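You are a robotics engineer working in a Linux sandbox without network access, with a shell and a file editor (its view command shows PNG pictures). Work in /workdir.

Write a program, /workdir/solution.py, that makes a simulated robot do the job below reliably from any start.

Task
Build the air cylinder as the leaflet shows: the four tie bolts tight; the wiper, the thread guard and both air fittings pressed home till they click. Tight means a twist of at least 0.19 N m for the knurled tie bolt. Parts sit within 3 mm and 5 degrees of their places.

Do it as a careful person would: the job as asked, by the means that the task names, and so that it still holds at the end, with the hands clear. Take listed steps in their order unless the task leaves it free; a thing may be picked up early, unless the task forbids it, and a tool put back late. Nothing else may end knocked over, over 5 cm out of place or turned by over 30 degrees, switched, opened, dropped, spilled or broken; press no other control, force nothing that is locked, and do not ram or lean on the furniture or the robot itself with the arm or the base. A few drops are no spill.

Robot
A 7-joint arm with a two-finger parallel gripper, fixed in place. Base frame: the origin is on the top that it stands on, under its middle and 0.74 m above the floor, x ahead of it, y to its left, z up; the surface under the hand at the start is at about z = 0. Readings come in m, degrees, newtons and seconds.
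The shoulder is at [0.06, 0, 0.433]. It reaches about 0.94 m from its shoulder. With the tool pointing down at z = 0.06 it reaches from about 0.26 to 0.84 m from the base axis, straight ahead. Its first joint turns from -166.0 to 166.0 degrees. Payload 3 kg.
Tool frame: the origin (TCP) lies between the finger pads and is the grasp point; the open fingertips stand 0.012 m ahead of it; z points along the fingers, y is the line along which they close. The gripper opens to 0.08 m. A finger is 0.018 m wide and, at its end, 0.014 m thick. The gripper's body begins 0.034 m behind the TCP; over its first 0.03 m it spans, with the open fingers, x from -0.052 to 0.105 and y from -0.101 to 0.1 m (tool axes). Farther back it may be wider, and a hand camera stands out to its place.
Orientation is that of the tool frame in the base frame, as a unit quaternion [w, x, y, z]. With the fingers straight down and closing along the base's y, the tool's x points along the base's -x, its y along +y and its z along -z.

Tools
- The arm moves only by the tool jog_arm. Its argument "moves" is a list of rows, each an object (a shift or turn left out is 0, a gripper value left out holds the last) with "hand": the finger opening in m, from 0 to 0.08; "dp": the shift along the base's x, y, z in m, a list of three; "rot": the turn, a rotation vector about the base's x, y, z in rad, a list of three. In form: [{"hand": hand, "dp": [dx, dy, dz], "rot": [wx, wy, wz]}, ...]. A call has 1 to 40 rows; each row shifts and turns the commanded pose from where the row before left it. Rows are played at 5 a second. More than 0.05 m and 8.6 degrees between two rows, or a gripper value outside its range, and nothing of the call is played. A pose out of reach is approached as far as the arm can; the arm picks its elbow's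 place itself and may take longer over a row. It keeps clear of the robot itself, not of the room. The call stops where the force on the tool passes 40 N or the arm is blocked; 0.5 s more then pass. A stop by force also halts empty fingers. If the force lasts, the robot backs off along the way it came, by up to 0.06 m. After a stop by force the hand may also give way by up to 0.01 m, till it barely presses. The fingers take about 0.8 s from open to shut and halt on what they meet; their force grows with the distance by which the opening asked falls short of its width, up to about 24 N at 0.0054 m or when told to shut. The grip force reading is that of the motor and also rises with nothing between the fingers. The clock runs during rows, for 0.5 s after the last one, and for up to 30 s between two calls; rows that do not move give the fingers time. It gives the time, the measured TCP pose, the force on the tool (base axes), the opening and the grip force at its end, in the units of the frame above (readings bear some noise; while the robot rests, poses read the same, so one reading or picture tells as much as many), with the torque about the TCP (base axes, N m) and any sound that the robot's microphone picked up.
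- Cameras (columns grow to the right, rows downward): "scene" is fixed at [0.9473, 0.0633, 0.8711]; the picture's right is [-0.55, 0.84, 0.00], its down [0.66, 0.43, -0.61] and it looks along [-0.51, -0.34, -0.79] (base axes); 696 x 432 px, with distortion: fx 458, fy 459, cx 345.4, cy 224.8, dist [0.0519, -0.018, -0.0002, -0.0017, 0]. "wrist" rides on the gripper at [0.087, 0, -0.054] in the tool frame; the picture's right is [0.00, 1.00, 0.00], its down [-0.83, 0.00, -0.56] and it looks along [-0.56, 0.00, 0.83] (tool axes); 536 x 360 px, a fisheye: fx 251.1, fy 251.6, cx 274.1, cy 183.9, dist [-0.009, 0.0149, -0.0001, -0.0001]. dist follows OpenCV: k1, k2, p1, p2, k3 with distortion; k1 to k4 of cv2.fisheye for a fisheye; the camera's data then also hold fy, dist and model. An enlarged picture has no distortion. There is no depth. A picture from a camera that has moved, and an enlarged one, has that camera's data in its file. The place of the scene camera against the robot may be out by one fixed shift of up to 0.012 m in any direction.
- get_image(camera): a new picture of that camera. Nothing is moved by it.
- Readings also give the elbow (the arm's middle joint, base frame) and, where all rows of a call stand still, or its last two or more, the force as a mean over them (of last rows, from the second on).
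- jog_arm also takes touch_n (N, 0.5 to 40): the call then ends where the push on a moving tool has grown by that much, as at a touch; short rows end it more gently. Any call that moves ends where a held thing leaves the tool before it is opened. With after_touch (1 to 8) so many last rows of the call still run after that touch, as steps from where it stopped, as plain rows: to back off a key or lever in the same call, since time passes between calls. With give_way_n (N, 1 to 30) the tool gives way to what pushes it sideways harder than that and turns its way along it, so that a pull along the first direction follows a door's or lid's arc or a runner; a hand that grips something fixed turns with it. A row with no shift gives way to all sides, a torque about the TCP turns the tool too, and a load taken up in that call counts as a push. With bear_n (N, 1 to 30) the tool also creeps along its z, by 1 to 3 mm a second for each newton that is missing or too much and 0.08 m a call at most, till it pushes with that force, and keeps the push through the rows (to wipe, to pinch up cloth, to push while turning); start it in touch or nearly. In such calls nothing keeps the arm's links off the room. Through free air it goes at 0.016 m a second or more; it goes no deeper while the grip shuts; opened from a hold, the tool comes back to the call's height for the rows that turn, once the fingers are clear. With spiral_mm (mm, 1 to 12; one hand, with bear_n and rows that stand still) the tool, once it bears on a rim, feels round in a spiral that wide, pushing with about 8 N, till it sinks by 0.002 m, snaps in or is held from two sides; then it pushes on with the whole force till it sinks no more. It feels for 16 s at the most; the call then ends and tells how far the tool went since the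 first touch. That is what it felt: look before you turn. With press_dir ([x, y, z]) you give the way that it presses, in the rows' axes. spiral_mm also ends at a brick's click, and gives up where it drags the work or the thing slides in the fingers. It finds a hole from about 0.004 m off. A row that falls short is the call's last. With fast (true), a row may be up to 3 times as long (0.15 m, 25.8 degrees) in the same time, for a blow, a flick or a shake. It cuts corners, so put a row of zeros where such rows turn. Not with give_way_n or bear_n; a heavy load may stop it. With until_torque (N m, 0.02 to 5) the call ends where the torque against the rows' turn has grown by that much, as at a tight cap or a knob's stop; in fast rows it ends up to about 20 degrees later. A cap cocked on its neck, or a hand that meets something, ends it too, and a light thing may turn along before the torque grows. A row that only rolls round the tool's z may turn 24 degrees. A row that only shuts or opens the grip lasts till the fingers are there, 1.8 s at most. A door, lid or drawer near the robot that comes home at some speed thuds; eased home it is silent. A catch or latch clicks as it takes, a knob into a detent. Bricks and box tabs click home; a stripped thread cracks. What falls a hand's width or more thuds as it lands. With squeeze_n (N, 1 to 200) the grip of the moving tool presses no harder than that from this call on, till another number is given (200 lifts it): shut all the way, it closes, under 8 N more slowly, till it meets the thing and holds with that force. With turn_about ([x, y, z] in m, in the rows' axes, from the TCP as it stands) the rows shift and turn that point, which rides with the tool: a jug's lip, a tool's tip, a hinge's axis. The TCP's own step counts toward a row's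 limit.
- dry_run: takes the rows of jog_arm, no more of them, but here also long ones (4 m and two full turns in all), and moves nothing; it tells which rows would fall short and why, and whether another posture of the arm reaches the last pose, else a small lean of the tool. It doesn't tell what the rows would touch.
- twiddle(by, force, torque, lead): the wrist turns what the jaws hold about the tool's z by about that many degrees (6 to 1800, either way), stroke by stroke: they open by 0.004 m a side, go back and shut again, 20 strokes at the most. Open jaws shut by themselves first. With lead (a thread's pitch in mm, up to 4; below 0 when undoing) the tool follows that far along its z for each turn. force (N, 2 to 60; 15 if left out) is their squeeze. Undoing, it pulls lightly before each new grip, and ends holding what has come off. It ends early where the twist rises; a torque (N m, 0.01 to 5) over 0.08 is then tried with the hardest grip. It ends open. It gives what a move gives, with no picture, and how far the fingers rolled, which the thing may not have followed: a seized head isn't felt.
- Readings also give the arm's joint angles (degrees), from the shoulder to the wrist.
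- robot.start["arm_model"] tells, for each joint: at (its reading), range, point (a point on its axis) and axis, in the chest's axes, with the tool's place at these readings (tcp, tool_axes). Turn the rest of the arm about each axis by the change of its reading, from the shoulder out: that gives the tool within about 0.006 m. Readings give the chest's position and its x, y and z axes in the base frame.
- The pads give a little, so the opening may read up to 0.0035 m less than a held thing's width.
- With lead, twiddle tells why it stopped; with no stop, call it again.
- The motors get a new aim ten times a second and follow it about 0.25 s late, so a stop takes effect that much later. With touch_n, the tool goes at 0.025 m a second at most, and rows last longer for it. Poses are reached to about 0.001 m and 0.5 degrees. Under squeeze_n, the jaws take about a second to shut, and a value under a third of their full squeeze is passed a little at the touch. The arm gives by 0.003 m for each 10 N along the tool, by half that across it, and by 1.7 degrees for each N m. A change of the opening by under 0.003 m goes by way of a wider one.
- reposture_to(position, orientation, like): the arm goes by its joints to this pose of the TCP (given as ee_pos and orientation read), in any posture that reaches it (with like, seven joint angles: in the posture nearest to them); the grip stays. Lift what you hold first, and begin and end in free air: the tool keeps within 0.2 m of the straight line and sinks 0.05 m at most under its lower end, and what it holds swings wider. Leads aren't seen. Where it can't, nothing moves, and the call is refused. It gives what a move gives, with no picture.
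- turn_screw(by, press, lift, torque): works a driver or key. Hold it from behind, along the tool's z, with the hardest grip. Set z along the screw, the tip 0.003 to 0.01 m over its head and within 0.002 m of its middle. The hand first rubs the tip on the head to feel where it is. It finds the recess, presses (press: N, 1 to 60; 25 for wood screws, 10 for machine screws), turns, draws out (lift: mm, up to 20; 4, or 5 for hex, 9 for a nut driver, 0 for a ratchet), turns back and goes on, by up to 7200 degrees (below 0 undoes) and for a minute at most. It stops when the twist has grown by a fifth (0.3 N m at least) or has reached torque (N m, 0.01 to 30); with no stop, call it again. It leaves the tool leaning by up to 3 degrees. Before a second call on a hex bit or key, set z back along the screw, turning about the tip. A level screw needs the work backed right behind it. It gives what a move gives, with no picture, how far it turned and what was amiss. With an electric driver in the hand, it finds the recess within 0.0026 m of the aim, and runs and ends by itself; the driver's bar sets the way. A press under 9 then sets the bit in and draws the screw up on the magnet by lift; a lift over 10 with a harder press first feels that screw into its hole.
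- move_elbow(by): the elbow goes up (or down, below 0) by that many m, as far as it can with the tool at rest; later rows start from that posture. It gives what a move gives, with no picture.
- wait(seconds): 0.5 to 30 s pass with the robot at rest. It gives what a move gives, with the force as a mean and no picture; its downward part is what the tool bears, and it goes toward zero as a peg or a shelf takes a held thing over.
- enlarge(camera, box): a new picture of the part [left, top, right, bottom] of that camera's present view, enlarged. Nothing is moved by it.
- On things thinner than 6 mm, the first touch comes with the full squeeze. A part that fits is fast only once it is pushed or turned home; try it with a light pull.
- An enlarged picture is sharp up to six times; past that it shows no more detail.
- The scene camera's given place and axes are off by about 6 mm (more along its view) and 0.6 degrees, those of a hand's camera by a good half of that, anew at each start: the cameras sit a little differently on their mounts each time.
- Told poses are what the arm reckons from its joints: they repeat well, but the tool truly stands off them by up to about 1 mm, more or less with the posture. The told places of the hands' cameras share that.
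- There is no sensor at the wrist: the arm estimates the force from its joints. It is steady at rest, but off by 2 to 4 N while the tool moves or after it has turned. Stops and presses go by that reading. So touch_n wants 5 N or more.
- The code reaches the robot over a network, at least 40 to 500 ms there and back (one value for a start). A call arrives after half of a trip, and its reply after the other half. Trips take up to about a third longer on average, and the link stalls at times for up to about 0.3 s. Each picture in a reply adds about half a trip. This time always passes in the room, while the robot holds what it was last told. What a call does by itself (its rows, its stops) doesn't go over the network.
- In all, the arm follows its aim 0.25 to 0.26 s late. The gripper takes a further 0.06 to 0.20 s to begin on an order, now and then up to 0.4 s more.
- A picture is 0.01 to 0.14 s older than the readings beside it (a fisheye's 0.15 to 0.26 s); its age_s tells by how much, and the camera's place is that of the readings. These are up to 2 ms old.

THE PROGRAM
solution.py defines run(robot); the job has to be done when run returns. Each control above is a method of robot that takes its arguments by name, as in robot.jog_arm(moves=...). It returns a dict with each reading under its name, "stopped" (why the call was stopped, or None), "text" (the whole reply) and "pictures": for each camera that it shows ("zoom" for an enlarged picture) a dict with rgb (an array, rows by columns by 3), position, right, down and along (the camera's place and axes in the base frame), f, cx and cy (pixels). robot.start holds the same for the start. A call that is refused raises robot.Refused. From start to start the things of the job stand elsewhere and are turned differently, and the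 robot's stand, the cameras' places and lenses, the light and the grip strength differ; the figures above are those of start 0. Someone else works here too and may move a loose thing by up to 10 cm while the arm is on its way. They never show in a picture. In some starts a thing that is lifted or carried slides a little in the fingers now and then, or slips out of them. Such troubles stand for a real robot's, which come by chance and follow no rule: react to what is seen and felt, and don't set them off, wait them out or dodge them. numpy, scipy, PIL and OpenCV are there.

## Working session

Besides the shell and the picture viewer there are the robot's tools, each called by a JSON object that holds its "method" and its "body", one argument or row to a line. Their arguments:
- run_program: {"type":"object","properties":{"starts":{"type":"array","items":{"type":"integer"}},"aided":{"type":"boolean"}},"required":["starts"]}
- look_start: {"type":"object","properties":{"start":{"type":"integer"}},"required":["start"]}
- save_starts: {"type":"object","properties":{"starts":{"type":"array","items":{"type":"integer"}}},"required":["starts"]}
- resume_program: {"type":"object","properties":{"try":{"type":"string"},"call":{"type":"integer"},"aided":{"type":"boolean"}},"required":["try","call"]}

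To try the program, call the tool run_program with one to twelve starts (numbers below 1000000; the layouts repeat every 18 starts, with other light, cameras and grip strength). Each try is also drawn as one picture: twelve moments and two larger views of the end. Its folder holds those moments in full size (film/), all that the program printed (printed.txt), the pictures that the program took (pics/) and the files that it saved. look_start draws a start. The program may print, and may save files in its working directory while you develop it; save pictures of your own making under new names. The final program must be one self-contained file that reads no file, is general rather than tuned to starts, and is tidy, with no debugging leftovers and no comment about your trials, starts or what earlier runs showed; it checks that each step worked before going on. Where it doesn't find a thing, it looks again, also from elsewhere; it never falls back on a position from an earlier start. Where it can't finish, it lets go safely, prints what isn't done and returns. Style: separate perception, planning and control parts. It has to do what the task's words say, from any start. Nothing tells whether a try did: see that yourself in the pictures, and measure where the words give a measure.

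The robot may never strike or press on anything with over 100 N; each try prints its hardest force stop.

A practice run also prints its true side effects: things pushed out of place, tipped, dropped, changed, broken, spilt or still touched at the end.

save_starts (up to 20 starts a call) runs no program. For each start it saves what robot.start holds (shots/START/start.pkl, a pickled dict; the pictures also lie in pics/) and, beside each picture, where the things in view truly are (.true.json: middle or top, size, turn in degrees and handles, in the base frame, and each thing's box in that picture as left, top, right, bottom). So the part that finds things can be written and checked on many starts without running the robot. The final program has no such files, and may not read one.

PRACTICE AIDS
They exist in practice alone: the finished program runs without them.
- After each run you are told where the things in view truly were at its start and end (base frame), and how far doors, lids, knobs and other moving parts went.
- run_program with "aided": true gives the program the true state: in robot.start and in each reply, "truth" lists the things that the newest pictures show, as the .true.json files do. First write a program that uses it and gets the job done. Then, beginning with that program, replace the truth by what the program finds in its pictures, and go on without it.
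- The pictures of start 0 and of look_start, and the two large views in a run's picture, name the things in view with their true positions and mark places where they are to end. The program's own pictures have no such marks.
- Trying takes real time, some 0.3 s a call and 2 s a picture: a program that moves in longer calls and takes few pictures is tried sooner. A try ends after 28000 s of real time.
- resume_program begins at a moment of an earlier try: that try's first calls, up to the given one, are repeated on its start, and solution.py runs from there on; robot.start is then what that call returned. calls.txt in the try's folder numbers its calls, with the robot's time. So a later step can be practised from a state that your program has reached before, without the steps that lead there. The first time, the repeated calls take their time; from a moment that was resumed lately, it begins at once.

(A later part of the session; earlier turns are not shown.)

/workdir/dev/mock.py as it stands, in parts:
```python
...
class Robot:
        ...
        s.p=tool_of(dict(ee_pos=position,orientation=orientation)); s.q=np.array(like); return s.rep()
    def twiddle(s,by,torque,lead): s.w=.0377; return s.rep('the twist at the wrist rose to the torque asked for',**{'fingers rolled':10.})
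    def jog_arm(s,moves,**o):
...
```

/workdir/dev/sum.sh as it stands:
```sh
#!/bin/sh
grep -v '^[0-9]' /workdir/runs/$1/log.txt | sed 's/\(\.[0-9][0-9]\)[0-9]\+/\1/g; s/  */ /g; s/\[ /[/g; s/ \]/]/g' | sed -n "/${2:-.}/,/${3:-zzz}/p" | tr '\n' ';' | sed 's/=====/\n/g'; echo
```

```bash
cd /workdir; for r in runs/011_start*; do echo -n "${r#*start} $(stat -c %y $r/solution.py | cut -c12-16)-$(stat -c %y $r/log.txt | cut -c12-16); " ; done; echo; dev/sum.sh 011_start4 | sed 's/Traceback.*//; s/the twist at the wrist rose to the torque asked for/TQ/g'; dev/sum.sh 011_start0 "tie bolt 8" | sed 's/Traceback.*//'
```

```text
0 23:48-00:04; 1 23:49-23:52; 10 23:48-23:52; 11 23:49-23:52; 13 23:49-23:52; 14 23:48-23:51; 15 23:48-23:51; 17 23:48-23:51; 2 23:49-23:52; 4 23:48-00:34; 6 23:48-23:50; 7 23:48-23:51; 
 calibrated 6 0.20 [330.33 380.08 0.] 179.79; 
 yellow end stop 0; close look 0.82 [0.26 -0.29 0.12] 0.0 pitch -0.0; hold 0.82 [0.04 -0.2 -0.3] 0.25; mate 0.72 0.71 [0.28 -0.09 0.03] -0.14; down [-0.43 0.35 4.99]; seated 0.84 0.79 [-0.01 0.02 0.15] 22.45 0.0; 
 barrel seal 1; close look 0.85 [0.33 -0.73 1.03] 0.0 pitch -0.0; hold 0.82 [0.07 -0.39 -0.07] 0.23; mate 0.72 0.80 [0.34 -0.27 0.03] -0.13; down [-0.28 0.13 7.76]; seated 0.71 0.72 [0.21 -0.22 0.47] 27.76 0.0; 
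 piston rod 2; close look 0.70 [0.09 -0.47 0.35] 0.0 pitch -0.0; hold 0.76 [0.37 -0.37 0.] 0.46; mate 0.73 0.78 [0.29 0.13 -0.25] -0.06; down [0.56 0.39 0.5]; seated 0.77 0.48 [0.77 0.22 1.23] 37.22 0.0; 
 sensor ring 3; close look 0.69 [-0.59 -0.44 0.76] 0.0 pitch -0.0; hold 0.79 [0.17 -0.23 0.4] -0.29; mate 0.80 0.92 [-0.23 0.5 -0.51] 0.0; down [0.19 0.5 86.74]; seated 0.77 0.76 [0.23 0.84 -0.74] 56.78 0.0; 
 stroke spacer 4; close look 0.89 [-0.21 -0.11 0.86] 0.0 pitch 10.0; hold 0.73 [-0.18 -0.33 0.19] 9.82; mate 0.76 0.91 [-0.29 0.37 -0.8] 0.0; down [-0.65 0.21 73.38]; seated 0.81 0.71 [-0.64 0.22 -0.76] 65.97 0.0; 
 bumper ring 5; close look 0.84 [-1.99 -0.75 0.73] 0.0 pitch 10.0; hold 0.78 [0.11 -0.23 0.14] 10.16; mate 0.77 0.88 [-0.11 0.29 -0.8] 0.0; down [0.24 -0.31 60.04]; seated 0.82 0.72 [-0.62 0.78 -0.71] 84.02 0.0; 
 cylinder barrel 6; close look 0.69 [0.17 0.05 0.14] 0.0 pitch -52.0; hold 0.61 [0.16 -0.43 0.48] -51.97; mate 0.87 0.55 [0.56 -0.15 -0.51] 0.02; down [-0.01 -0.2 3.08]; seated 0.45 0.81 [0.31 0.06 -0.62] 30.98 0.0; 
 cylinder head 7; close look 0.82 [1.1 -0.58 0.43] 0.0 pitch -0.0; hold 0.78 [0.14 -0.2 0.01] 0.32; mate 0.79 0.68 [0.06 0. -0.06] 0.01; down [-0.1 0.67 0.47]; seated 0.76 0.92 [0.13 0.27 0.37] 115.17 -0.01; 
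 tie bolt 8; close look 0.54 [-0.99 -1.63 -0.2] 0.93 pitch 4.73e-07; hold 0.69 [0.67 -1.13 0.58] 0.43; mate 0.76 0.95 [0.19 0.28 -0.29] 0.00; down [0.86 -1.23 0.03]; seated 0.59 0.43 [-0.18 -0.42 0.4] 30.77 0.0; 
 tie bolt 9; close look 0.64 [0.1 -0.25 -0.37] 0.03 pitch 8.67e-15; hold 0.65 [3.63 -0.37 0.04] 1.75; mate 0.70 0.91 [-0.09 -0.06 -0.39] -0.19; down [-0.12 -1.34 0.37]; seated 0.56 0.59 [-0.08 -0.69 0.19] 30.56 0.0; 
 tie bolt 10; close look 0.52 [-2.11 -1.11 -0.18] 0.91 pitch 1.40e-10; hold 0.65 [-1.34 -1.49 0.27] -0.17; mate 0.73 0.78 [0.43 0.25 -0.29] -0.03; down [1.11 0.26 0.35]; seated 0.44 0.60 [0.33 -0.55 -0.07] 30.30 0.0; 
 tie bolt 11; close look 0.66 [1.14 1.56 -0.27] 0.68 pitch 2.72e-09; hold 0.72 [2.2 0.09 0.06] 1.36; mate 0.72 0.70 [-0.35 0.41 -0.47] -0.03; down [1.05 -0.3 0.55]; seated 0.57 0.43 [-0.12 -0.39 0.55] 30.91 0.0; 
 bronze rod bush 12; seated 0.56 0.43 [-0.28 -0.22 0.23] 30.60 0.0; turned 5.43 1668.02 1668.0 None; seated 0.53 0.41 [-0.09 -0.08 -3.84] 26.52 0.0; seated 0.48 0.62 [-0.45 -0.35 0.23] 30.59 0.0; turned 5.42 1665.26 1665.0 None; seated 0.61 0.41 [-0.23 -0.21 -4.05] 26.32 0.0; seated 0.48 0.59 [0.19 -0.21 -4.15] 26.22 0.0; turned 1.05 150 150.0 None; seated 0.60 0.41 [-0.31 -0.29 -4.37] 26.00 0.0; seated 0.49 0.60 [-0.43 -0.43 -4.29] 26.07 0.0; turned 0.90 150 150.0 None; seated 0.50 0.60 [-0.53 -0.19 -4.6] 25.76 0.0; seated 0.58 0.41 [-0.15 -0.09 -4.31] 26.06 0.0; turned 0.89 150 150.0 None; seated 0.50 0.41 [-0.26 -0.09 -4.91] 25.45 0.0; seated 0.50 0.60 [-0.28 -0.46 -4.84] 25.53 0.0; turned 0.36 150 150.0 None; seated 0.49 0.60 [-0.5 -0.3 -5.11] 25.26 0.0; seated 0.56 0.41 [-0.31 -0.1 -4.78] 25.59 0.0; turned 0.42 150 150.0 None; seated 0.52 0.41 [-0.32 0.02 -5.06] 25.30 0.0; seated 0.49 0.59 [-0.5 -0.58 -5.3] 25.06 0.0; turned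 -0.10 150 150.0 None; seated 0.48 0.60 [-0.56 -0.3 -5.55] 24.81 0.0; seated 0.56 0.40 [-0.21 0.03 -5.25] 25.12 0.0; turned -0.04 150 65.0 TQ; seated 0.61 0.40 [-0.12 -0.34 -5.39] 24.97 0.0; seated 0.46 0.61 [0.09 -0.34 0.08] 30.44 0.0; turned 5.27 2400 2190.0 TQ; seated 0.47 0.55 [0.14 -0.44 -5.55] 24.81 0.0; seated 0.48 0.43 [-0.11 -0.31 0.7] 31.07 0.0; turned 5.90 2400 2182.0 TQ; seated 0.58 0.40 [-0.06 -0.22 -5.8] 24.56 0.0; seated 0.49 0.58 [0.4 -0.04 -5.42] 24.95 0.0; turned -0.21 2400 464.0 TQ; seated 0.56 0.54 [0.08 0.1 -5.65] 24.71 0.0; seated 0.57 0.40 [-0.02 -0.41 -5.33] 25.03 0.0; turned -0.13 2400 404.0 TQ; seated 0.60 0.39 [-0.18 -0.28 -5.55] 24.82 0.0; seated 0.46 0.57 [0.03 -0.44 -5.74] 24.63 0.0; turned -0.53 2400 289.0 TQ; seated 0.48 0.57 [-0.2 -0.65 -5.56] 24.80 0.0; seated 0.58 0.38 [-0.03 -0.21 -5.71] 24.66 0.0; turned -0.50 2400 796.0 TQ; seated 0.52 0.36 [-0.36 -0.54 -6.57] 23.80 0.0; 
 bush proper; close look 0.64 [-0.37 0.35 0.71] 0.0 pitch -0.0; hold 0.68 [0.1 -0.19 -0.02] 0.33; mate 0.74 0.66 [-0.2 0.11 -0.44] 0.30; down [0.2 0.19 0.41]; seated 0.71 0.68 [-0.13 -0. -0.05] 136.11 0.0; 
 rod wiper 13; close look 0.69 [0.69 -0.76 0.78] 0.0 pitch -38.0; close look 0.70 [0.37 0.21 0.16] 0.0 pitch -38.0; close look 0.69 [-0.3 0.2 0.07] 0.0 pitch -38.0; 
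 red thread guard 14; close look 0.71 [0.14 -1. 0.37] 0.0 pitch -0.0; hold 0.63 [0.89 -0.23 -0.53] 0.07; mate 0.72 0.64 [0.17 0.04 -0.61] 0.30; down [-0.39 -0.36 1.54]; pressed 12 [-0.11 -0.12 0.92] 0; pressed 20 [0.04 0.14 0.82] 0; pressed 28 [-0.16 0.44 0.62] 0; pressed 35 [-0.02 0.53 0.52] 0; seated 0.65 1.0 [0.06 -0.3 0.69] 172.35 0.0; 
 yellow air fitting 15; close look 0.68 [0.34 -0. 1.11] 0.0 pitch -0.0; hold 0.58 [0.1 -0.33 -0.] -0.44; mate 0.80 0.36 [0.52 0.17 -0.64] 0.35; down [0. -0.38 0.89]; pressed 12 [0.95 -0.25 0.25] 0; pressed 20 [1.05 -0.25 0.25] 0; pressed 28 [1.05 0.03 -0.26] 0; pressed 35 [0.85 0.15 -0.95] 0; seated 0.69 0.91 [0.7 -0.17 0.15] 129.32 0.0; 
 green air fitting 16; close look 0.66 [1.73 0.74 0.28] 0.0 pitch 43.0;
',STEPS[i].kind.name,i); _MISC.setdefault('snap',{})[i]=_pickle.dumps(_snap(j)); _do(j,i); ~~~^^^^^; File "solution.py", line 1510, in do; self.fit_part(step, thing); ~~~~~~~~~~~~~^^^^^^^^^^^^^; File "solution.py", line 1456, in fit_part; if not self.go_to(self.space(), self.hovers(step, thing, self.hold)):; ~~~~~~~~~~^^^^^^^^^^^^^^^^^^^^^^^^^^^^^^^^^^^^^^^^^^^^^^^^^^^; File "solution.py", line 1227, in go_to; way = self.set_out(space, stances, floor); File "solution.py", line 1218, in set_out; self.arm.swing(down[0]); ~~~~~~~~~~~~~~^^^^^^^^^; File "solution.py", line 1155, in swing; self.swing(stance); ~~~~~~~~~~^^^^^^^^; File "solution.py", line 1155, in swing; self.swing(stance); ~~~~~~~~~~^^^^^^^^; File "solution.py", line 1155, in swing; self.swing(stance); ~~~~~~~~~~^^^^^^^^; [Previous line repeated 1 more time]; File "solution.py", line 1152, in swing; raise Setback(f"the arm found no way ({refusal})") from None;<run_path>.Setback: the arm found no way (it found no way there; nothing moved);;
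 
 tie bolt 8; close look 0.52 [-2.04 1.2 -0.42] 0.84 pitch 5.62e-07; hold 0.61 [0.94 -1.71 0.41] 1.24; mate 0.66 0.95 [0.18 0.08 0.15] 0.01; down [-1.07 -0.04 -0.1]; seated 0.52 0.43 [-0.62 -0.01 1.01] 31.21 0.0; 
 tie bolt 9; close look 0.59 [-1.6 0.87 -0.4] 0.10 pitch -6.29e-08; hold 0.61 [3.12 -1.88 1.03] 1.77; mate 0.62 0.84 [-0. -0.25 -0.04] 0.08; down [-1.21 -0.2 -0.82]; seated 0.41 0.59 [-0.91 0.15 0.79] 30.99 0.0; 
 tie bolt 10; close look 0.53 [-1.29 1.88 -0.2] 0.76 pitch 4.45e-07; hold 0.60 [-1.73 -1.27 0.7] -0.72; mate 0.65 0.86 [-0.12 0.08 -0.16] 0.30; down [-0.79 -0.9 0.12]; seated 0.50 0.62 [-0.51 -0.09 1.16] 31.36 0.0; 
 tie bolt 11; close look 0.65 [-0.43 -1.31 -0.3] 0.41 pitch 6.26e-11; hold 0.68 [3.18 0.06 1.2] 2.14; mate 0.62 0.71 [-0.36 -0.2 -0.18] 0.52; down [0.19 -1.28 -0.27]; seated 0.56 0.43 [-0.41 -0.02 1.03] 31.23 0.0; 
 bronze rod bush 12; seated 0.46 0.44 [-0.53 -0.04 1.22] 31.42 0.0; turned 6.41 2022.16 2022.0 None; seated 0.51 0.41 [-0.39 0.34 -4.69] 25.51 0.0; seated 0.37 0.64 [-0.69 0.19 1.31] 31.51 0.0;
',STEPS[i].kind.name,i); _MISC.setdefault('snap',{})[i]=_pickle.dumps(_snap(j)); _do(j,i); ~~~^^^^^; File "solution.py", line 1506, in do; self.tighten(); ~~~~~~~~~~~~^^; File "solution.py", line 1490, in tighten; self.turn_bolt(*bolt, leave=0.8); ~~~~~~~~~~~~~~^^^^^^^^^^^^^^^^^^; File "solution.py", line 1475, in turn_bolt; gap = self.height_over_seat(step, bolt) / MM + BOLT_TRAVEL; ~~~~~~~~~~~~~~~~~~~~~~~~~~~~~~~~~~^~~~;TypeError: unsupported operand type(s) for /: 'NoneType' and 'float';;
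```

```bash
cd /workdir && ls && wc -l src/*.py dev/*.py && cat src/a_head.py src/b_shapes.py
```

```text
dev
pics
runs
shots
solution.py
src
start0
   105 src/a_head.py
   169 src/b_shapes.py
   106 src/c_parts.py
   155 src/d_view.py
    98 src/e_search.py
   158 src/f_bench.py
    69 src/g_kin.py
   146 src/h_plan.py
    77 src/i_grasp.py
   108 src/k_arm.py
   333 src/m_job.py
    55 dev/base.py
    17 dev/c1.py
     8 dev/c2.py
    38 dev/c3.py
    19 dev/c4.py
    28 dev/c5.py
    19 dev/c6.py
    17 dev/c7.py
    14 dev/c8.py
    59 dev/dbg.py
     6 dev/ed.py
    10 dev/k1.py
    17 dev/lay.py
    60 dev/lib.py
    61 dev/mock.py
    12 dev/mont.py
    19 dev/orth.py
     7 dev/p1.py
    17 dev/p2.py
     8 dev/p3.py
    18 dev/p4.py
    13 dev/res.py
    29 dev/s1.py
    13 dev/show.py
    34 dev/t1.py
    28 dev/t2.py
    34 dev/t3.py
    33 dev/t4.py
    32 dev/t5.py
    11 dev/util.py
  2260 total
"""Builds the air cylinder of the leaflet with a 7-joint arm, a parallel gripper and a wrist camera.

The file has five parts: geometry helpers, the models of the parts, perception, planning and
control, and at the end the job itself. Poses are 4 x 4 matrices in the robot's base frame.
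Lengths are in metres and angles in degrees, but the drawings of the parts are in millimetres.
"""
import itertools
from dataclasses import dataclass
from functools import cached_property

import cv2
import numpy as np
from scipy import ndimage, optimize
from scipy.spatial.transform import Rotation

# ======================================================================================
# Geometry
# ======================================================================================

MM = 1e-3
UP = np.array([0.0, 0.0, 1.0])


def unit(v):
    v = np.asarray(v, float)
    return v / np.maximum(np.linalg.norm(v, axis=-1, keepdims=True), 1e-12)


def norm(v):
    return float(np.linalg.norm(v))


def wrap(angle):
    return (angle + 180.0) % 360.0 - 180.0


def frame(axes=None, origin=(0.0, 0.0, 0.0)):
    pose = np.eye(4)
    if axes is not None:
        pose[:3, :3] = axes
    pose[:3, 3] = origin
    return pose


def turn(axis, angle):
    """The rotation matrix for a turn about 'x', 'y' or 'z'."""
    c, s = np.cos(np.radians(angle)), np.sin(np.radians(angle))
    i, j = {"x": (1, 2), "y": (2, 0), "z": (0, 1)}[axis]
    axes = np.eye(3)
    axes[i, i], axes[i, j], axes[j, i], axes[j, j] = c, -s, s, c
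    return axes


def from_rotvec(vector):
    return cv2.Rodrigues(np.asarray(vector, float))[0]


def to_rotvec(axes):
    return Rotation.from_matrix(axes).as_rotvec()


def inverse(pose):
    return frame(pose[:3, :3].T, -pose[:3, :3].T @ pose[:3, 3])


def apply(pose, points):
    return np.asarray(points, float) @ pose[:3, :3].T + pose[:3, 3]


def shifted(pose, shift):
    return frame(pose[:3, :3], pose[:3, 3] + shift)


def raised(pose, height):
    return shifted(pose, height * UP)


def at_height(pose, z):
    return raised(pose, z - pose[2, 3])


def nudged(pose, change, pivot=(0.0, 0.0, 0.0)):
    """The pose shifted by change[:3] and turned by change[3:] about its own point pivot."""
    rotation, centre = from_rotvec(change[3:]), apply(pose, pivot)
    return frame(rotation @ pose[:3, :3], centre + rotation @ (pose[:3, 3] - centre) + change[:3])


def heading(pose):
    return float(np.degrees(np.arctan2(pose[1, 0], pose[0, 0])))


def tilt(pose):
    return float(np.degrees(np.arccos(np.clip(pose[2, 2], -1.0, 1.0))))


def angle_between(a, b):
    return float(np.degrees(norm(to_rotvec(a[:3, :3] @ b[:3, :3].T))))


def aligning(a, b):
    """The smallest rotation that takes the direction a to b."""
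    axis = np.cross(a, b)
    return from_rotvec(unit(axis) * np.arctan2(norm(axis), np.dot(a, b)))


# ======================================================================================
# Models: the shapes of the things on the bench
# ======================================================================================

class Area:
    """A polygon (mm) with a quick test for points that lie well inside it."""

    def __init__(self, corners):
        corners = np.asarray(corners, float)
        self.cell = max(0.05, np.sqrt(np.prod(np.ptp(corners, axis=0))) / 1000)
        self.origin = corners.min(0) - 3 * self.cell
        cells = (corners - self.origin) / self.cell
        mask = np.zeros(cells.max(0).astype(int)[::-1] + 5, np.uint8)
        cv2.fillPoly(mask, [np.round(cells).astype(np.int32)], 1)
        self.mask = cv2.erode(mask, np.ones((5, 5), np.uint8)) > 0

    def contains(self, a, b):
        rows, cols = self.mask.shape
        col = np.clip((a - self.origin[0]) / self.cell + 0.5, 0, cols - 1).astype(np.int32)
        row = np.clip((b - self.origin[1]) / self.cell + 0.5, 0, rows - 1).astype(np.int32)
        return self.mask[row, col]


def line_samples(a, b, spacing):
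    """Rows of point and tangent along a straight edge."""
    a, b = np.asarray(a, float), np.asarray(b, float)
    count = int(round(norm(b - a) / spacing))
    steps = (np.arange(count)[:, None] + 0.5) / max(count, 1)
    return np.c_[a + steps * (b - a), np.tile(unit(b - a), (count, 1))]


class Lathe:
    """A solid of revolution about an upright axis, given by its outline of (radius, height)."""

    def __init__(self, outline, centre=(0.0, 0.0)):
        self.outline = np.array(outline, float)
        self.centre = np.array([*centre, 0.0])
        self.area = Area([(r if r > 0 else -1.0, z) for r, z in outline])

    def contains(self, points):
        radius = np.hypot(points[..., 0] - self.centre[0], points[..., 1] - self.centre[1])
        return self.area.contains(radius, points[..., 2])

    def edges(self, spacing, eye=None):
        """Its circles and, when an eye is given, its flanks as seen from there."""
        rows = []
        for r, z in self.outline[self.outline[:, 0] > 0]:
            a = np.linspace(0, 2 * np.pi, max(12, int(2 * np.pi * r / spacing)), endpoint=False)
            rows.append(np.c_[r * np.cos(a), r * np.sin(a), z + 0 * a, -np.sin(a), np.cos(a), 0 * a])
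        if eye is not None:
            x, y, height = eye - self.centre
            for (r0, z0), (r1, z1) in zip(self.outline[:-1], self.outline[1:]):
                if z1 - z0 < spacing / 2 or min(r0, r1) <= 0:
                    continue
                cosine = (r0 + (r1 - r0) * (height - z0) / (z1 - z0)) / max(np.hypot(x, y), 1e-6)
                for side in (-1, 1) if abs(cosine) < 1 else ():
                    a = np.arctan2(y, x) + side * np.arccos(cosine)
                    c, s = np.cos(a), np.sin(a)
                    rows.append(line_samples((r0 * c, r0 * s, z0), (r1 * c, r1 * s, z1), spacing))
        return np.vstack(rows) + np.r_[self.centre, 0, 0, 0]


class Prism:
    """An upright prism over a polygon."""

    def __init__(self, corners, bottom, top):
        self.corners, self.bottom, self.top = np.array(corners, float), bottom, top
        self.area = Area(corners)

    def contains(self, points):
        level = (points[..., 2] > self.bottom + 0.1) & (points[..., 2] < self.top - 0.1)
        return level & self.area.contains(points[..., 0], points[..., 1])

    def edges(self, spacing, eye=None):
        rows = []
        for a, b in zip(self.corners, np.roll(self.corners, -1, axis=0)):
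            rows += [line_samples((*a, z), (*b, z), spacing) for z in (self.bottom, self.top)]
            rows.append(line_samples((*a, self.bottom), (*a, self.top), spacing))
        return np.vstack(rows)


class Shape:
    """Solids less bores; tells which of its edges an eye can see."""

    SIGHT_STEPS = np.r_[0.3 * 1.35 ** np.arange(10), np.arange(6.0, 60.0, 2.0), np.arange(60.0, 190.0, 3.0)]

    def __init__(self, *solids, bores=()):
        self.solids, self.bores = solids, bores
        corners = np.vstack([solid.edges(2.0)[:, :3] for solid in solids])
        self.low, self.high = corners.min(0), corners.max(0)
        self.middle = (self.low + self.high) / 2 * MM
        self.reach = float(np.linalg.norm(corners * MM - self.middle, axis=1).max())
        self.radius = float(np.hypot(corners[:, 0], corners[:, 1]).max()) * MM
        self.height = float(self.high[2]) * MM
        self.steps = self.SIGHT_STEPS[self.SIGHT_STEPS < 2 * self.reach / MM]

    def contains(self, points):
        near = np.all((points > self.low) & (points < self.high), axis=-1)
        chosen = points[near]
        inside = np.any([solid.contains(chosen) for solid in self.solids], axis=0)
        for bore in self.bores:
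            inside[inside] = ~bore.contains(chosen[inside])
        near[near] = inside
        return near

    def flipped(self, pose):
        """The pose turned end for end."""
        return pose @ frame(turn("x", 180), (0, 0, self.height))

    @cached_property
    def cloud(self):
        """Points (m) that stand for the shape in tests for clearance."""
        spacing = max(5.0, self.reach / MM / 14)
        steps = [np.linspace(a + 0.3, b - 0.3, int((b - a) / spacing) // 2 * 2 + 3) for a, b in zip(self.low, self.high)]
        grid = np.stack(np.meshgrid(*steps), -1)
        inside = self.contains(grid)
        skin = grid[inside & ~ndimage.binary_erosion(inside)]
        return np.vstack([skin, *(solid.edges(spacing)[:, :3] for solid in self.solids)]) * MM

    def rims(self, height):
        """Rows of point (mm) and tangent along the level edges near that height (m)."""
        rows = np.vstack([part.edges(self.radius / MM / 10) for part in (*self.solids, *self.bores)])
        rows = rows[(np.abs(rows[:, 2] - height / MM + 0.8) < 0.9) & (rows[:, 5] == 0)]
        return rows[np.linspace(0, len(rows) - 1, 71).astype(int)]

    def visible_edges(self, eye, spacing):
        """Points and tangents of the edges seen from eye, and which of them are outlines."""
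        eye, spacing = eye / MM, spacing / MM
        rows = [solid.edges(spacing, eye) for solid in self.solids]
        for bore in self.bores:
            rims = bore.edges(spacing)
            rows.append(rims[rims[:, 2] < bore.outline[:, 1].max()])
        rows = np.vstack(rows)
        sight = unit(eye - rows[:, :3])
        seen = ~self.contains(rows[:, None, :3] + sight[:, None] * self.steps[:, None]).any(1)
        rows, sight = rows[seen], sight[seen]
        outline = ~self.contains(rows[:, None, :3] - sight[:, None] * self.steps[:7, None]).any(1)
        return rows[:, :3] * MM, rows[:, 3:], outline

    def hides(self, eye, points):
        """Which of the points lie behind this shape as seen from eye (all in its own frame)."""
        sight = unit(eye - points)
        closest = np.einsum("ij,ij->i", self.middle - points, sight)
        hidden = np.linalg.norm(points + sight * closest[:, None] - self.middle, axis=1) < self.reach
        along = closest[hidden, None] + np.arange(-self.reach, self.reach, 1.5 * MM)
        probes = points[hidden, None] + sight[hidden, None] * along[..., None]
        between = (along > 0) & (along < np.linalg.norm(eye - points[hidden], axis=1, keepdims=True))
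        hidden[hidden] = (self.contains(probes / MM) & between).any(1)
        return hidden


def box(x0, x1, y0, y1, bottom, top):
    return Prism([(x0, y0), (x1, y0), (x1, y1), (x0, y1)], bottom, top)


def tube(outer, inner, height, bevel):
    """A ring with bevelled rims, or a disc if inner is 0."""
    outside = [(outer - bevel, 0), (outer, bevel), (outer, height - bevel), (outer - bevel, height)]
    if not inner:
        return Lathe([(0, 0), *outside, (0, height)])
    return Lathe([(inner + bevel, 0), *outside, (inner + bevel, height), (inner, height - bevel), (inner, bevel)])


def drilling(centre, radius, bevel, top, bottom):
    """A countersunk hole into a face at the height top."""
    rim = radius + bevel
    return Lathe([(0, bottom), (radius, bottom), (radius, top - bevel), (rim, top), (rim, top + 1), (0, top + 1)], centre)
```

```bash
cd /workdir && cat src/c_parts.py src/d_view.py
```

```text
BOLT_HOLES = ((34, 34), (-34, -34), (34, -34), (-34, 34))
PORT = (62, 0)
END_CAP = [(44, 16), (44, 39), (39, 44), (-39, 44), (-44, 39), (-44, -39), (-39, -44), (39, -44), (44, -39),
           (44, -16), (80, -16), (80, 16)]


@dataclass(eq=False)
class Kind:
    """A kind of thing. Its own frame has its origin at the foot of its upright axis."""
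    name: str
    shape: Shape
    colour: str = None
    face: tuple = (0, 0)  # radius and height (mm) of a circle on the face by which it is known
    level: float = 0.0  # the height (m) of its foot where it is laid out
    symmetry: int = 0  # the turn that leaves its looks the same; 0 for any
    sunk: bool = False  # whether it is laid out in a hole of the block
    reversible: bool = False

    def handier(self, hold):
        """A reversible part's top is whichever end is nearer to the hand."""
        return self.shape.flipped(hold) if self.reversible and hold[2, 2] > 0 else hold


BASE = Kind("base", Shape(
    Prism(END_CAP, 10, 36),
    bores=[*(drilling(hole, 3.25, 0.95, 36, 15) for hole in BOLT_HOLES), drilling(PORT, 5.15, 0.95, 36, 15),
           drilling((0, 0), 28.8, 1, 36, 27)]), "blue", (36, 36), symmetry=360)
STOP = Kind("yellow end stop", Shape(tube(15, 0, 14, 1.1)), "yellow", (10, 14), reversible=True)
SEAL = Kind("barrel seal", Shape(tube(28.2, 22, 4.4, 0.75)), "black", (25, 4.4), level=0.010, reversible=True)
ROD = Kind("piston rod", Shape(Lathe(
    [(0, 0), (23.2, 0), (24.7, 1.5), (24.7, 3.4), (24.7, 6.6), (24.7, 13.4), (24.7, 16.6), (24.7, 18.5), (23.2, 20),
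     (8, 20), (8, 134.1), (6.8, 135.3), (5.8, 135.3), (5.8, 148.5), (4.8, 149.5), (0, 149.5)])), "grey", (17, 20))
SENSOR_RING = Kind("sensor ring", Shape(tube(21, 8.3, 9, 1)), "green", (15, 9), reversible=True)
SPACER = Kind("stroke spacer", Shape(tube(13, 8.3, 18, 1)), "white", (10.7, 18), reversible=True)
BUMPER = Kind("bumper ring", Shape(tube(16, 8.3, 10, 1)), "orange", (12, 10), reversible=True)
BARREL = Kind("cylinder barrel", Shape(tube(28.5, 25.1, 90, 0.85)), "grey", (26.8, 90), reversible=True)
HEAD = Kind("cylinder head", Shape(
    Prism(END_CAP, 7, 25), Lathe([(0, 0), (23.8, 0), (24.8, 1), (24.8, 7.5), (18, 7.5), (18, 25), (18, 40), (17, 41), (0, 41)]),
    bores=[*(drilling(hole, 3.45, 1.2, 25, 6) for hole in BOLT_HOLES), drilling(PORT, 5.15, 0.95, 25, 10),
           drilling((0, 0), 11.15, 1, 41, -1)]), "blue", (32, 25), symmetry=360)
BOLT_THREAD = (2.9, 18.5)
BOLT = Kind("tie bolt", Shape(Lathe(
    [(0, 0), (2.2, 0), (2.9, 0.7), BOLT_THREAD, (2.9, 115), (6.3, 115), (6.3, 129), (12.4, 129), (12.4, 145), (0, 145)])),
    "black", (8, 145), level=0.005, sunk=True)
BUSH = Kind("bronze rod bush", Shape(Lathe(
    [(8.25, 0), (10, 0), (11, 1), (11, 20), (15, 20), (15, 27.4), (14.4, 28), (8.85, 28), (8.25, 27.4)])),
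    "bronze", (11.7, 28))
WIPER = Kind("rod wiper", Shape(Lathe(
    [(18.3, 0), (21.45, 0), (22, 0.55), (22, 17.15), (21.15, 18), (9.15, 18), (8.5, 17.35), (8.5, 15), (18.3, 15)])),
    "black", (15, 18))
GUARD = Kind("red thread guard", Shape(Lathe(
    [(0, 16), (6, 16), (6, 0), (8.8, 0), (9.5, 0.7), (9.5, 18.4), (7.9, 20), (0, 20)])), "red", (5, 20))
FITTING = Shape(Lathe(
    [(2.9, 0), (4.2, 0), (5, 0.8), (5, 11), (8.5, 11), (8.5, 23), (8.5, 31), (7.5, 32), (3.8, 32), (2.9, 31.1)]))
YELLOW_FITTING = Kind("yellow air fitting", FITTING, "yellow", (5.7, 32), level=0.029, sunk=True)
GREEN_FITTING = Kind("green air fitting", FITTING, "green", (5.7, 32), level=0.029, sunk=True)

FIXTURE = Kind("fixture", Shape(box(-64, 89, -94, 94, 0, 10), box(-12, 12, 44, 75, 10, 24), box(-12, 12, -75, -44, 10, 24)))
BLOCK = Kind("bolt block", Shape(box(-115, 115, -50, 50, 0, 40)), "wood", (20, 40), symmetry=180)
SEAL_REST = Kind("seal rest", Shape(box(-40, 40, -20, 20, 0, 3), box(-40, 40, 12, 20, 3, 10), box(-40, 40, -20, -12, 3, 10)),
                 "white", (10, 10), symmetry=180)
LEAFLET = Kind("leaflet", Shape(box(-303, 0, -215, 215, -2, 0)))
LEAFLET_LEAN = 60
WALL = Kind("wall", Shape(box(-1, 0, -450, 450, 0, 700)))
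STAND = Kind("robot's stand", Shape(
    box(-205, 146, -127, 222, 68, 100), Lathe([(0, 100), (85, 100), (85, 300), (120, 380), (120, 500), (0, 500)], (55, 0))))
FINGER = Shape(box(-9.7, 9.7, 0, 15.5, -7, 12.7), box(-11.5, 11.5, 0, 22, -17, -6), box(-12, 12, 0, 27, -34, -16))
PAD_MIDDLE = (0, 0, 0.006)


@dataclass
class Step:
    """One part of the leaflet: where it goes and how it is handled. Lengths are in mm."""
    kind: Kind
    mate: Kind  # what it is aimed by
    seat: tuple  # where its foot comes to rest, in the mate's frame
    width: float  # its width where it is gripped
    grip: tuple  # the heights on it of the fingertips and of the top of the gripped stretch
    gates: tuple  # the heights over its seat at which it meets a rim
    pitches: tuple = (0,)  # leans of the hand with which it can be put in, the best first
    release: float = 0.0  # the height over its seat below which the hand cannot follow it
    slack: float = 1.8  # how far short of that it may stop
    yaw: float = 0.0
    clicks: bool = False


STEPS = (
    Step(STOP, BASE, (0, 0, 22.3), 30, (10, 14), (5,), release=4.5, slack=2.5),
    Step(SEAL, BASE, (0, 0, 27.3), 56.4, (1.7, 4.4), (9,), release=7.5, slack=2.5),
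    Step(ROD, BASE, (0, 0, 36), 16, (112, 134), (0,)),
    Step(SENSOR_RING, ROD, (0, 0, 20.3), 42, (2, 9), (115.3,), release=87, slack=15),
    Step(SPACER, ROD, (0, 0, 29.5), 26, (7, 18), (106.3,), release=73, slack=15),
    Step(BUMPER, ROD, (0, 0, 47.5), 32, (2, 10), (88.3,), release=60, slack=15),
    Step(BARREL, BASE, (0, 0, 31.6), 57, (66, 90), (33.4, 24.4, 4.4), pitches=(-52, -48, -60), slack=2.2),
    Step(HEAD, BASE, (0, 0, 114.8), 36, (31, 41), (57, 7), yaw=90),
    *(Step(BOLT, HEAD, (*hole, -84.8), 24.8, (132.5, 145), (109.8, 6.2)) for hole in BOLT_HOLES),
    Step(BUSH, HEAD, (0, 0, 21), 30, (21.5, 28), (36, 20)),
    Step(WIPER, HEAD, (0, 0, 34), 44, (4, 18), (7.5,), clicks=True),
    Step(GUARD, HEAD, (0, 0, 56.5), 19, (6, 20), (14.2,), clicks=True),
    Step(YELLOW_FITTING, HEAD, (*PORT, 14), 17, (17, 32), (11,), clicks=True),
    Step(GREEN_FITTING, BASE, (*PORT, 25), 17, (13, 32), (11,), pitches=(-62, 43, -68), clicks=True),
)
BOLT_TRAVEL = 5.2  # mm from where a bolt comes to rest in its hole to where its collar meets the head
BOLT_PITCH = 1.0


# ======================================================================================
# Perception
# ======================================================================================

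def slopes_of(rgb):
    even = 4.6 * (rgb + 5.0) ** 0.8
    return [cv2.Sobel(even, -1, *order, scale=1 / 8) for order in ((1, 0), (0, 1))]


def contrast_across(gx, gy, nx, ny):
    across, along = gx * nx + gy * ny, gx * ny - gy * nx
    return np.sqrt(np.maximum((across * across - 3 * along * along).sum(-1), 0))


def edge_weight(contrast):
    """Near 1 for a clear edge, near 0 for grain."""
    return contrast ** 2 / (contrast ** 2 + 6.0 ** 2)


class View:
    """An undistorted picture, the poses of tool and camera, and what is known to block the sight."""

    def __init__(self, picture, tool, mount, blockers=()):
        self.rgb = cv2.GaussianBlur(np.asarray(picture["rgb"], np.float32), (0, 0), 0.8)
        self.size = np.array(self.rgb.shape[1::-1])
        self.focal, self.centre = picture["f"], np.array([picture["cx"], picture["cy"]])
        self.tool, self.pose, self.blockers = tool, tool @ mount, list(blockers)
        self.slopes = slopes_of(self.rgb)

    @property
    def eye(self):
        return self.pose[:3, 3]

    def project(self, points):
        local = (np.asarray(points) - self.eye) @ self.pose[:3, :3]
        return self.focal * local[..., :2] / np.maximum(local[..., 2:], 1e-4) + self.centre

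    def on_level(self, pixel, z):
        ray = self.pose[:3, :3] @ np.r_[(np.asarray(pixel) - self.centre) / self.focal, 1.0]
        return self.eye + ray * (z - self.eye[2]) / min(ray[2], -1e-3)

    def pixel_size(self, point):
        return max(float((point - self.eye) @ self.pose[:3, 2]), 0.02) / self.focal

    def covers(self, pixels, margin=3):
        return np.all((pixels > margin) & (pixels < self.size - 1 - margin), axis=-1)

    def sees(self, points, blockers=()):
        seen = self.covers(self.project(points))
        for shape, pose in [*self.blockers, *blockers]:
            back = inverse(pose)
            seen[seen] = ~shape.hides(apply(back, self.eye), apply(back, points[seen]))
        return seen

    @staticmethod
    def sample(image, pixels):
        return cv2.remap(image, np.float32(pixels), None, cv2.INTER_LINEAR, borderMode=cv2.BORDER_REPLICATE)

    def colours(self, points):
        return self.sample(self.rgb, self.project(points)[None])[0]

    def contrast(self, pixels, normals):
        """How strong an edge runs at pixels (n, m, 2) across the normals (n, 2)."""
        slopes = (self.sample(slope, pixels) for slope in self.slopes)
        return contrast_across(*slopes, *np.float32(normals.T[:, :, None, None])) * self.covers(pixels, 1)


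class Trace:
    """The edges of a shape as one view should show them, and their match with that view."""

    def __init__(self, view, shape, pose, blockers=(), count=60):
        spacing = max(2 * np.pi * min(shape.reach, 0.025) / count, 2 * view.pixel_size(pose[:3, 3]))
        points, tangents, outline = shape.visible_edges(apply(inverse(pose), view.eye), spacing)
        seen = view.sees(apply(pose, points), blockers)
        self.view, self.share = view, float(seen.mean())
        self.points, self.tangents = points[seen], tangents[seen]
        self.weights = np.where(outline[seen], 1.0, 0.4)

    def lay_out(self, pose):
        """The edge points in the room and in the picture, and the edges' normals there."""
        points = apply(pose, self.points)
        pixels = self.view.project(points)
        along = unit(self.view.project(apply(pose, self.points + 1e-4 * self.tangents)) - pixels)
        return points, pixels, np.c_[-along[:, 1], along[:, 0]]

    def match(self, pose, window):
        """For each edge point: where it is, how its picture moves across the edge when it is
        shifted, how far off (px) the nearest edge in the picture lies, and how good that is."""
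        points, pixels, normals = self.lay_out(pose)
        offsets = np.arange(-np.ceil(2.5 * window) - 1, np.ceil(2.5 * window) + 2)
        contrast = self.view.contrast(pixels[:, None] + normals[:, None] * offsets[:, None], normals)
        left, mid, right = contrast[:, :-2], contrast[:, 1:-1], contrast[:, 2:]
        peak = (mid > left) & (mid >= right)
        where = offsets[1:-1] + peak * 0.5 * (right - left) / np.maximum(2 * mid - left - right, 1e-6)
        nearness = peak * np.exp(-0.5 * (where / window) ** 2)
        best = np.arange(len(points)), np.argmax(nearness * mid / (mid + 20.0), axis=1)
        moved = self.view.project(points[:, None] + 1e-5 * np.eye(3)) - pixels[:, None]
        slope = np.einsum("nij,nj->ni", moved, normals) / 1e-5
        return points, slope, where[best], nearness[best] * edge_weight(mid[best])

    def scores(self, pose, shifts):
        """The share of the edges that the picture bears out, for each shift of the pose."""
        points, _, normals = self.lay_out(pose)
        contrast = self.view.contrast(self.view.project(points[:, None] + shifts), normals)
        return self.weights @ edge_weight(contrast) / self.weights.sum()


@dataclass
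class Fit:
    pose: np.ndarray
    support: float = 0.0
    share: float = 0.0


def refine(views, shape, pose, freedom, blockers=(), pivot=(0, 0, 0), windows=(3, 2, 1.5, 1, 1), prior=None):
    """Draws the shape's edges onto those of the views. freedom is a 6 x n matrix whose columns
    are the shifts and turns (about pivot) by which the pose may plausibly differ from prior."""
    traces = [Trace(view, shape, pose, blockers, 100) for view in views]
    traces = [trace for trace in traces if len(trace.points) >= 8]
    if not traces:
        return Fit(pose)
    prior = pose if prior is None else prior
    change = np.r_[apply(pose, pivot) - apply(prior, pivot), to_rotvec(pose[:3, :3] @ prior[:3, :3].T)]
    amounts = np.linalg.lstsq(freedom, change, rcond=None)[0]
    for window in np.repeat(windows, 2):
        matrix, vector = np.eye(len(amounts)), -amounts
        for trace in traces:
            points, slope, offset, quality = trace.match(pose, window)
            jacobian = np.c_[slope, np.cross(points - apply(pose, pivot), slope)] @ freedom
            weighted = jacobian.T * (quality * trace.weights * 0.5)
            matrix, vector = matrix + weighted @ jacobian, vector + weighted @ offset
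        step = np.linalg.solve(matrix, vector)
        amounts, pose = amounts + step, nudged(pose, freedom @ step, pivot)
    borne = sum(trace.match(pose, 1.3)[3] @ trace.weights for trace in traces)
    return Fit(pose, borne / sum(trace.weights.sum() for trace in traces), max(trace.share for trace in traces))


def freedom_of(shift=(0, 0, 0), angle=(0, 0, 0), axes=np.eye(3)):
    """The freedom to shift (m) along and to turn (degrees) about the given axes."""
    spread = np.r_[shift, np.radians(angle)]
    return (np.kron(np.eye(2), axes) * spread)[:, spread > 0]


def slide(view, shape, pose, reach, axes=np.eye(3)[:2], blockers=()):
    """The shift of the pose, by up to reach along two axes, that fits the view best."""
    trace = Trace(view, shape, pose, blockers, 40)
    if len(trace.points) < 8:
        return Fit(pose)
    count = int(min(np.ceil(reach / (1.5 * view.pixel_size(apply(pose, shape.middle)))), 30))
    steps = np.linspace(-reach, reach, 2 * count + 1)
    shifts = np.stack(np.meshgrid(steps, steps), -1).reshape(-1, 2) @ axes
    scores = trace.scores(pose, shifts)
    return Fit(shifted(pose, shifts[np.argmax(scores)]), float(scores.max()), trace.share)
```

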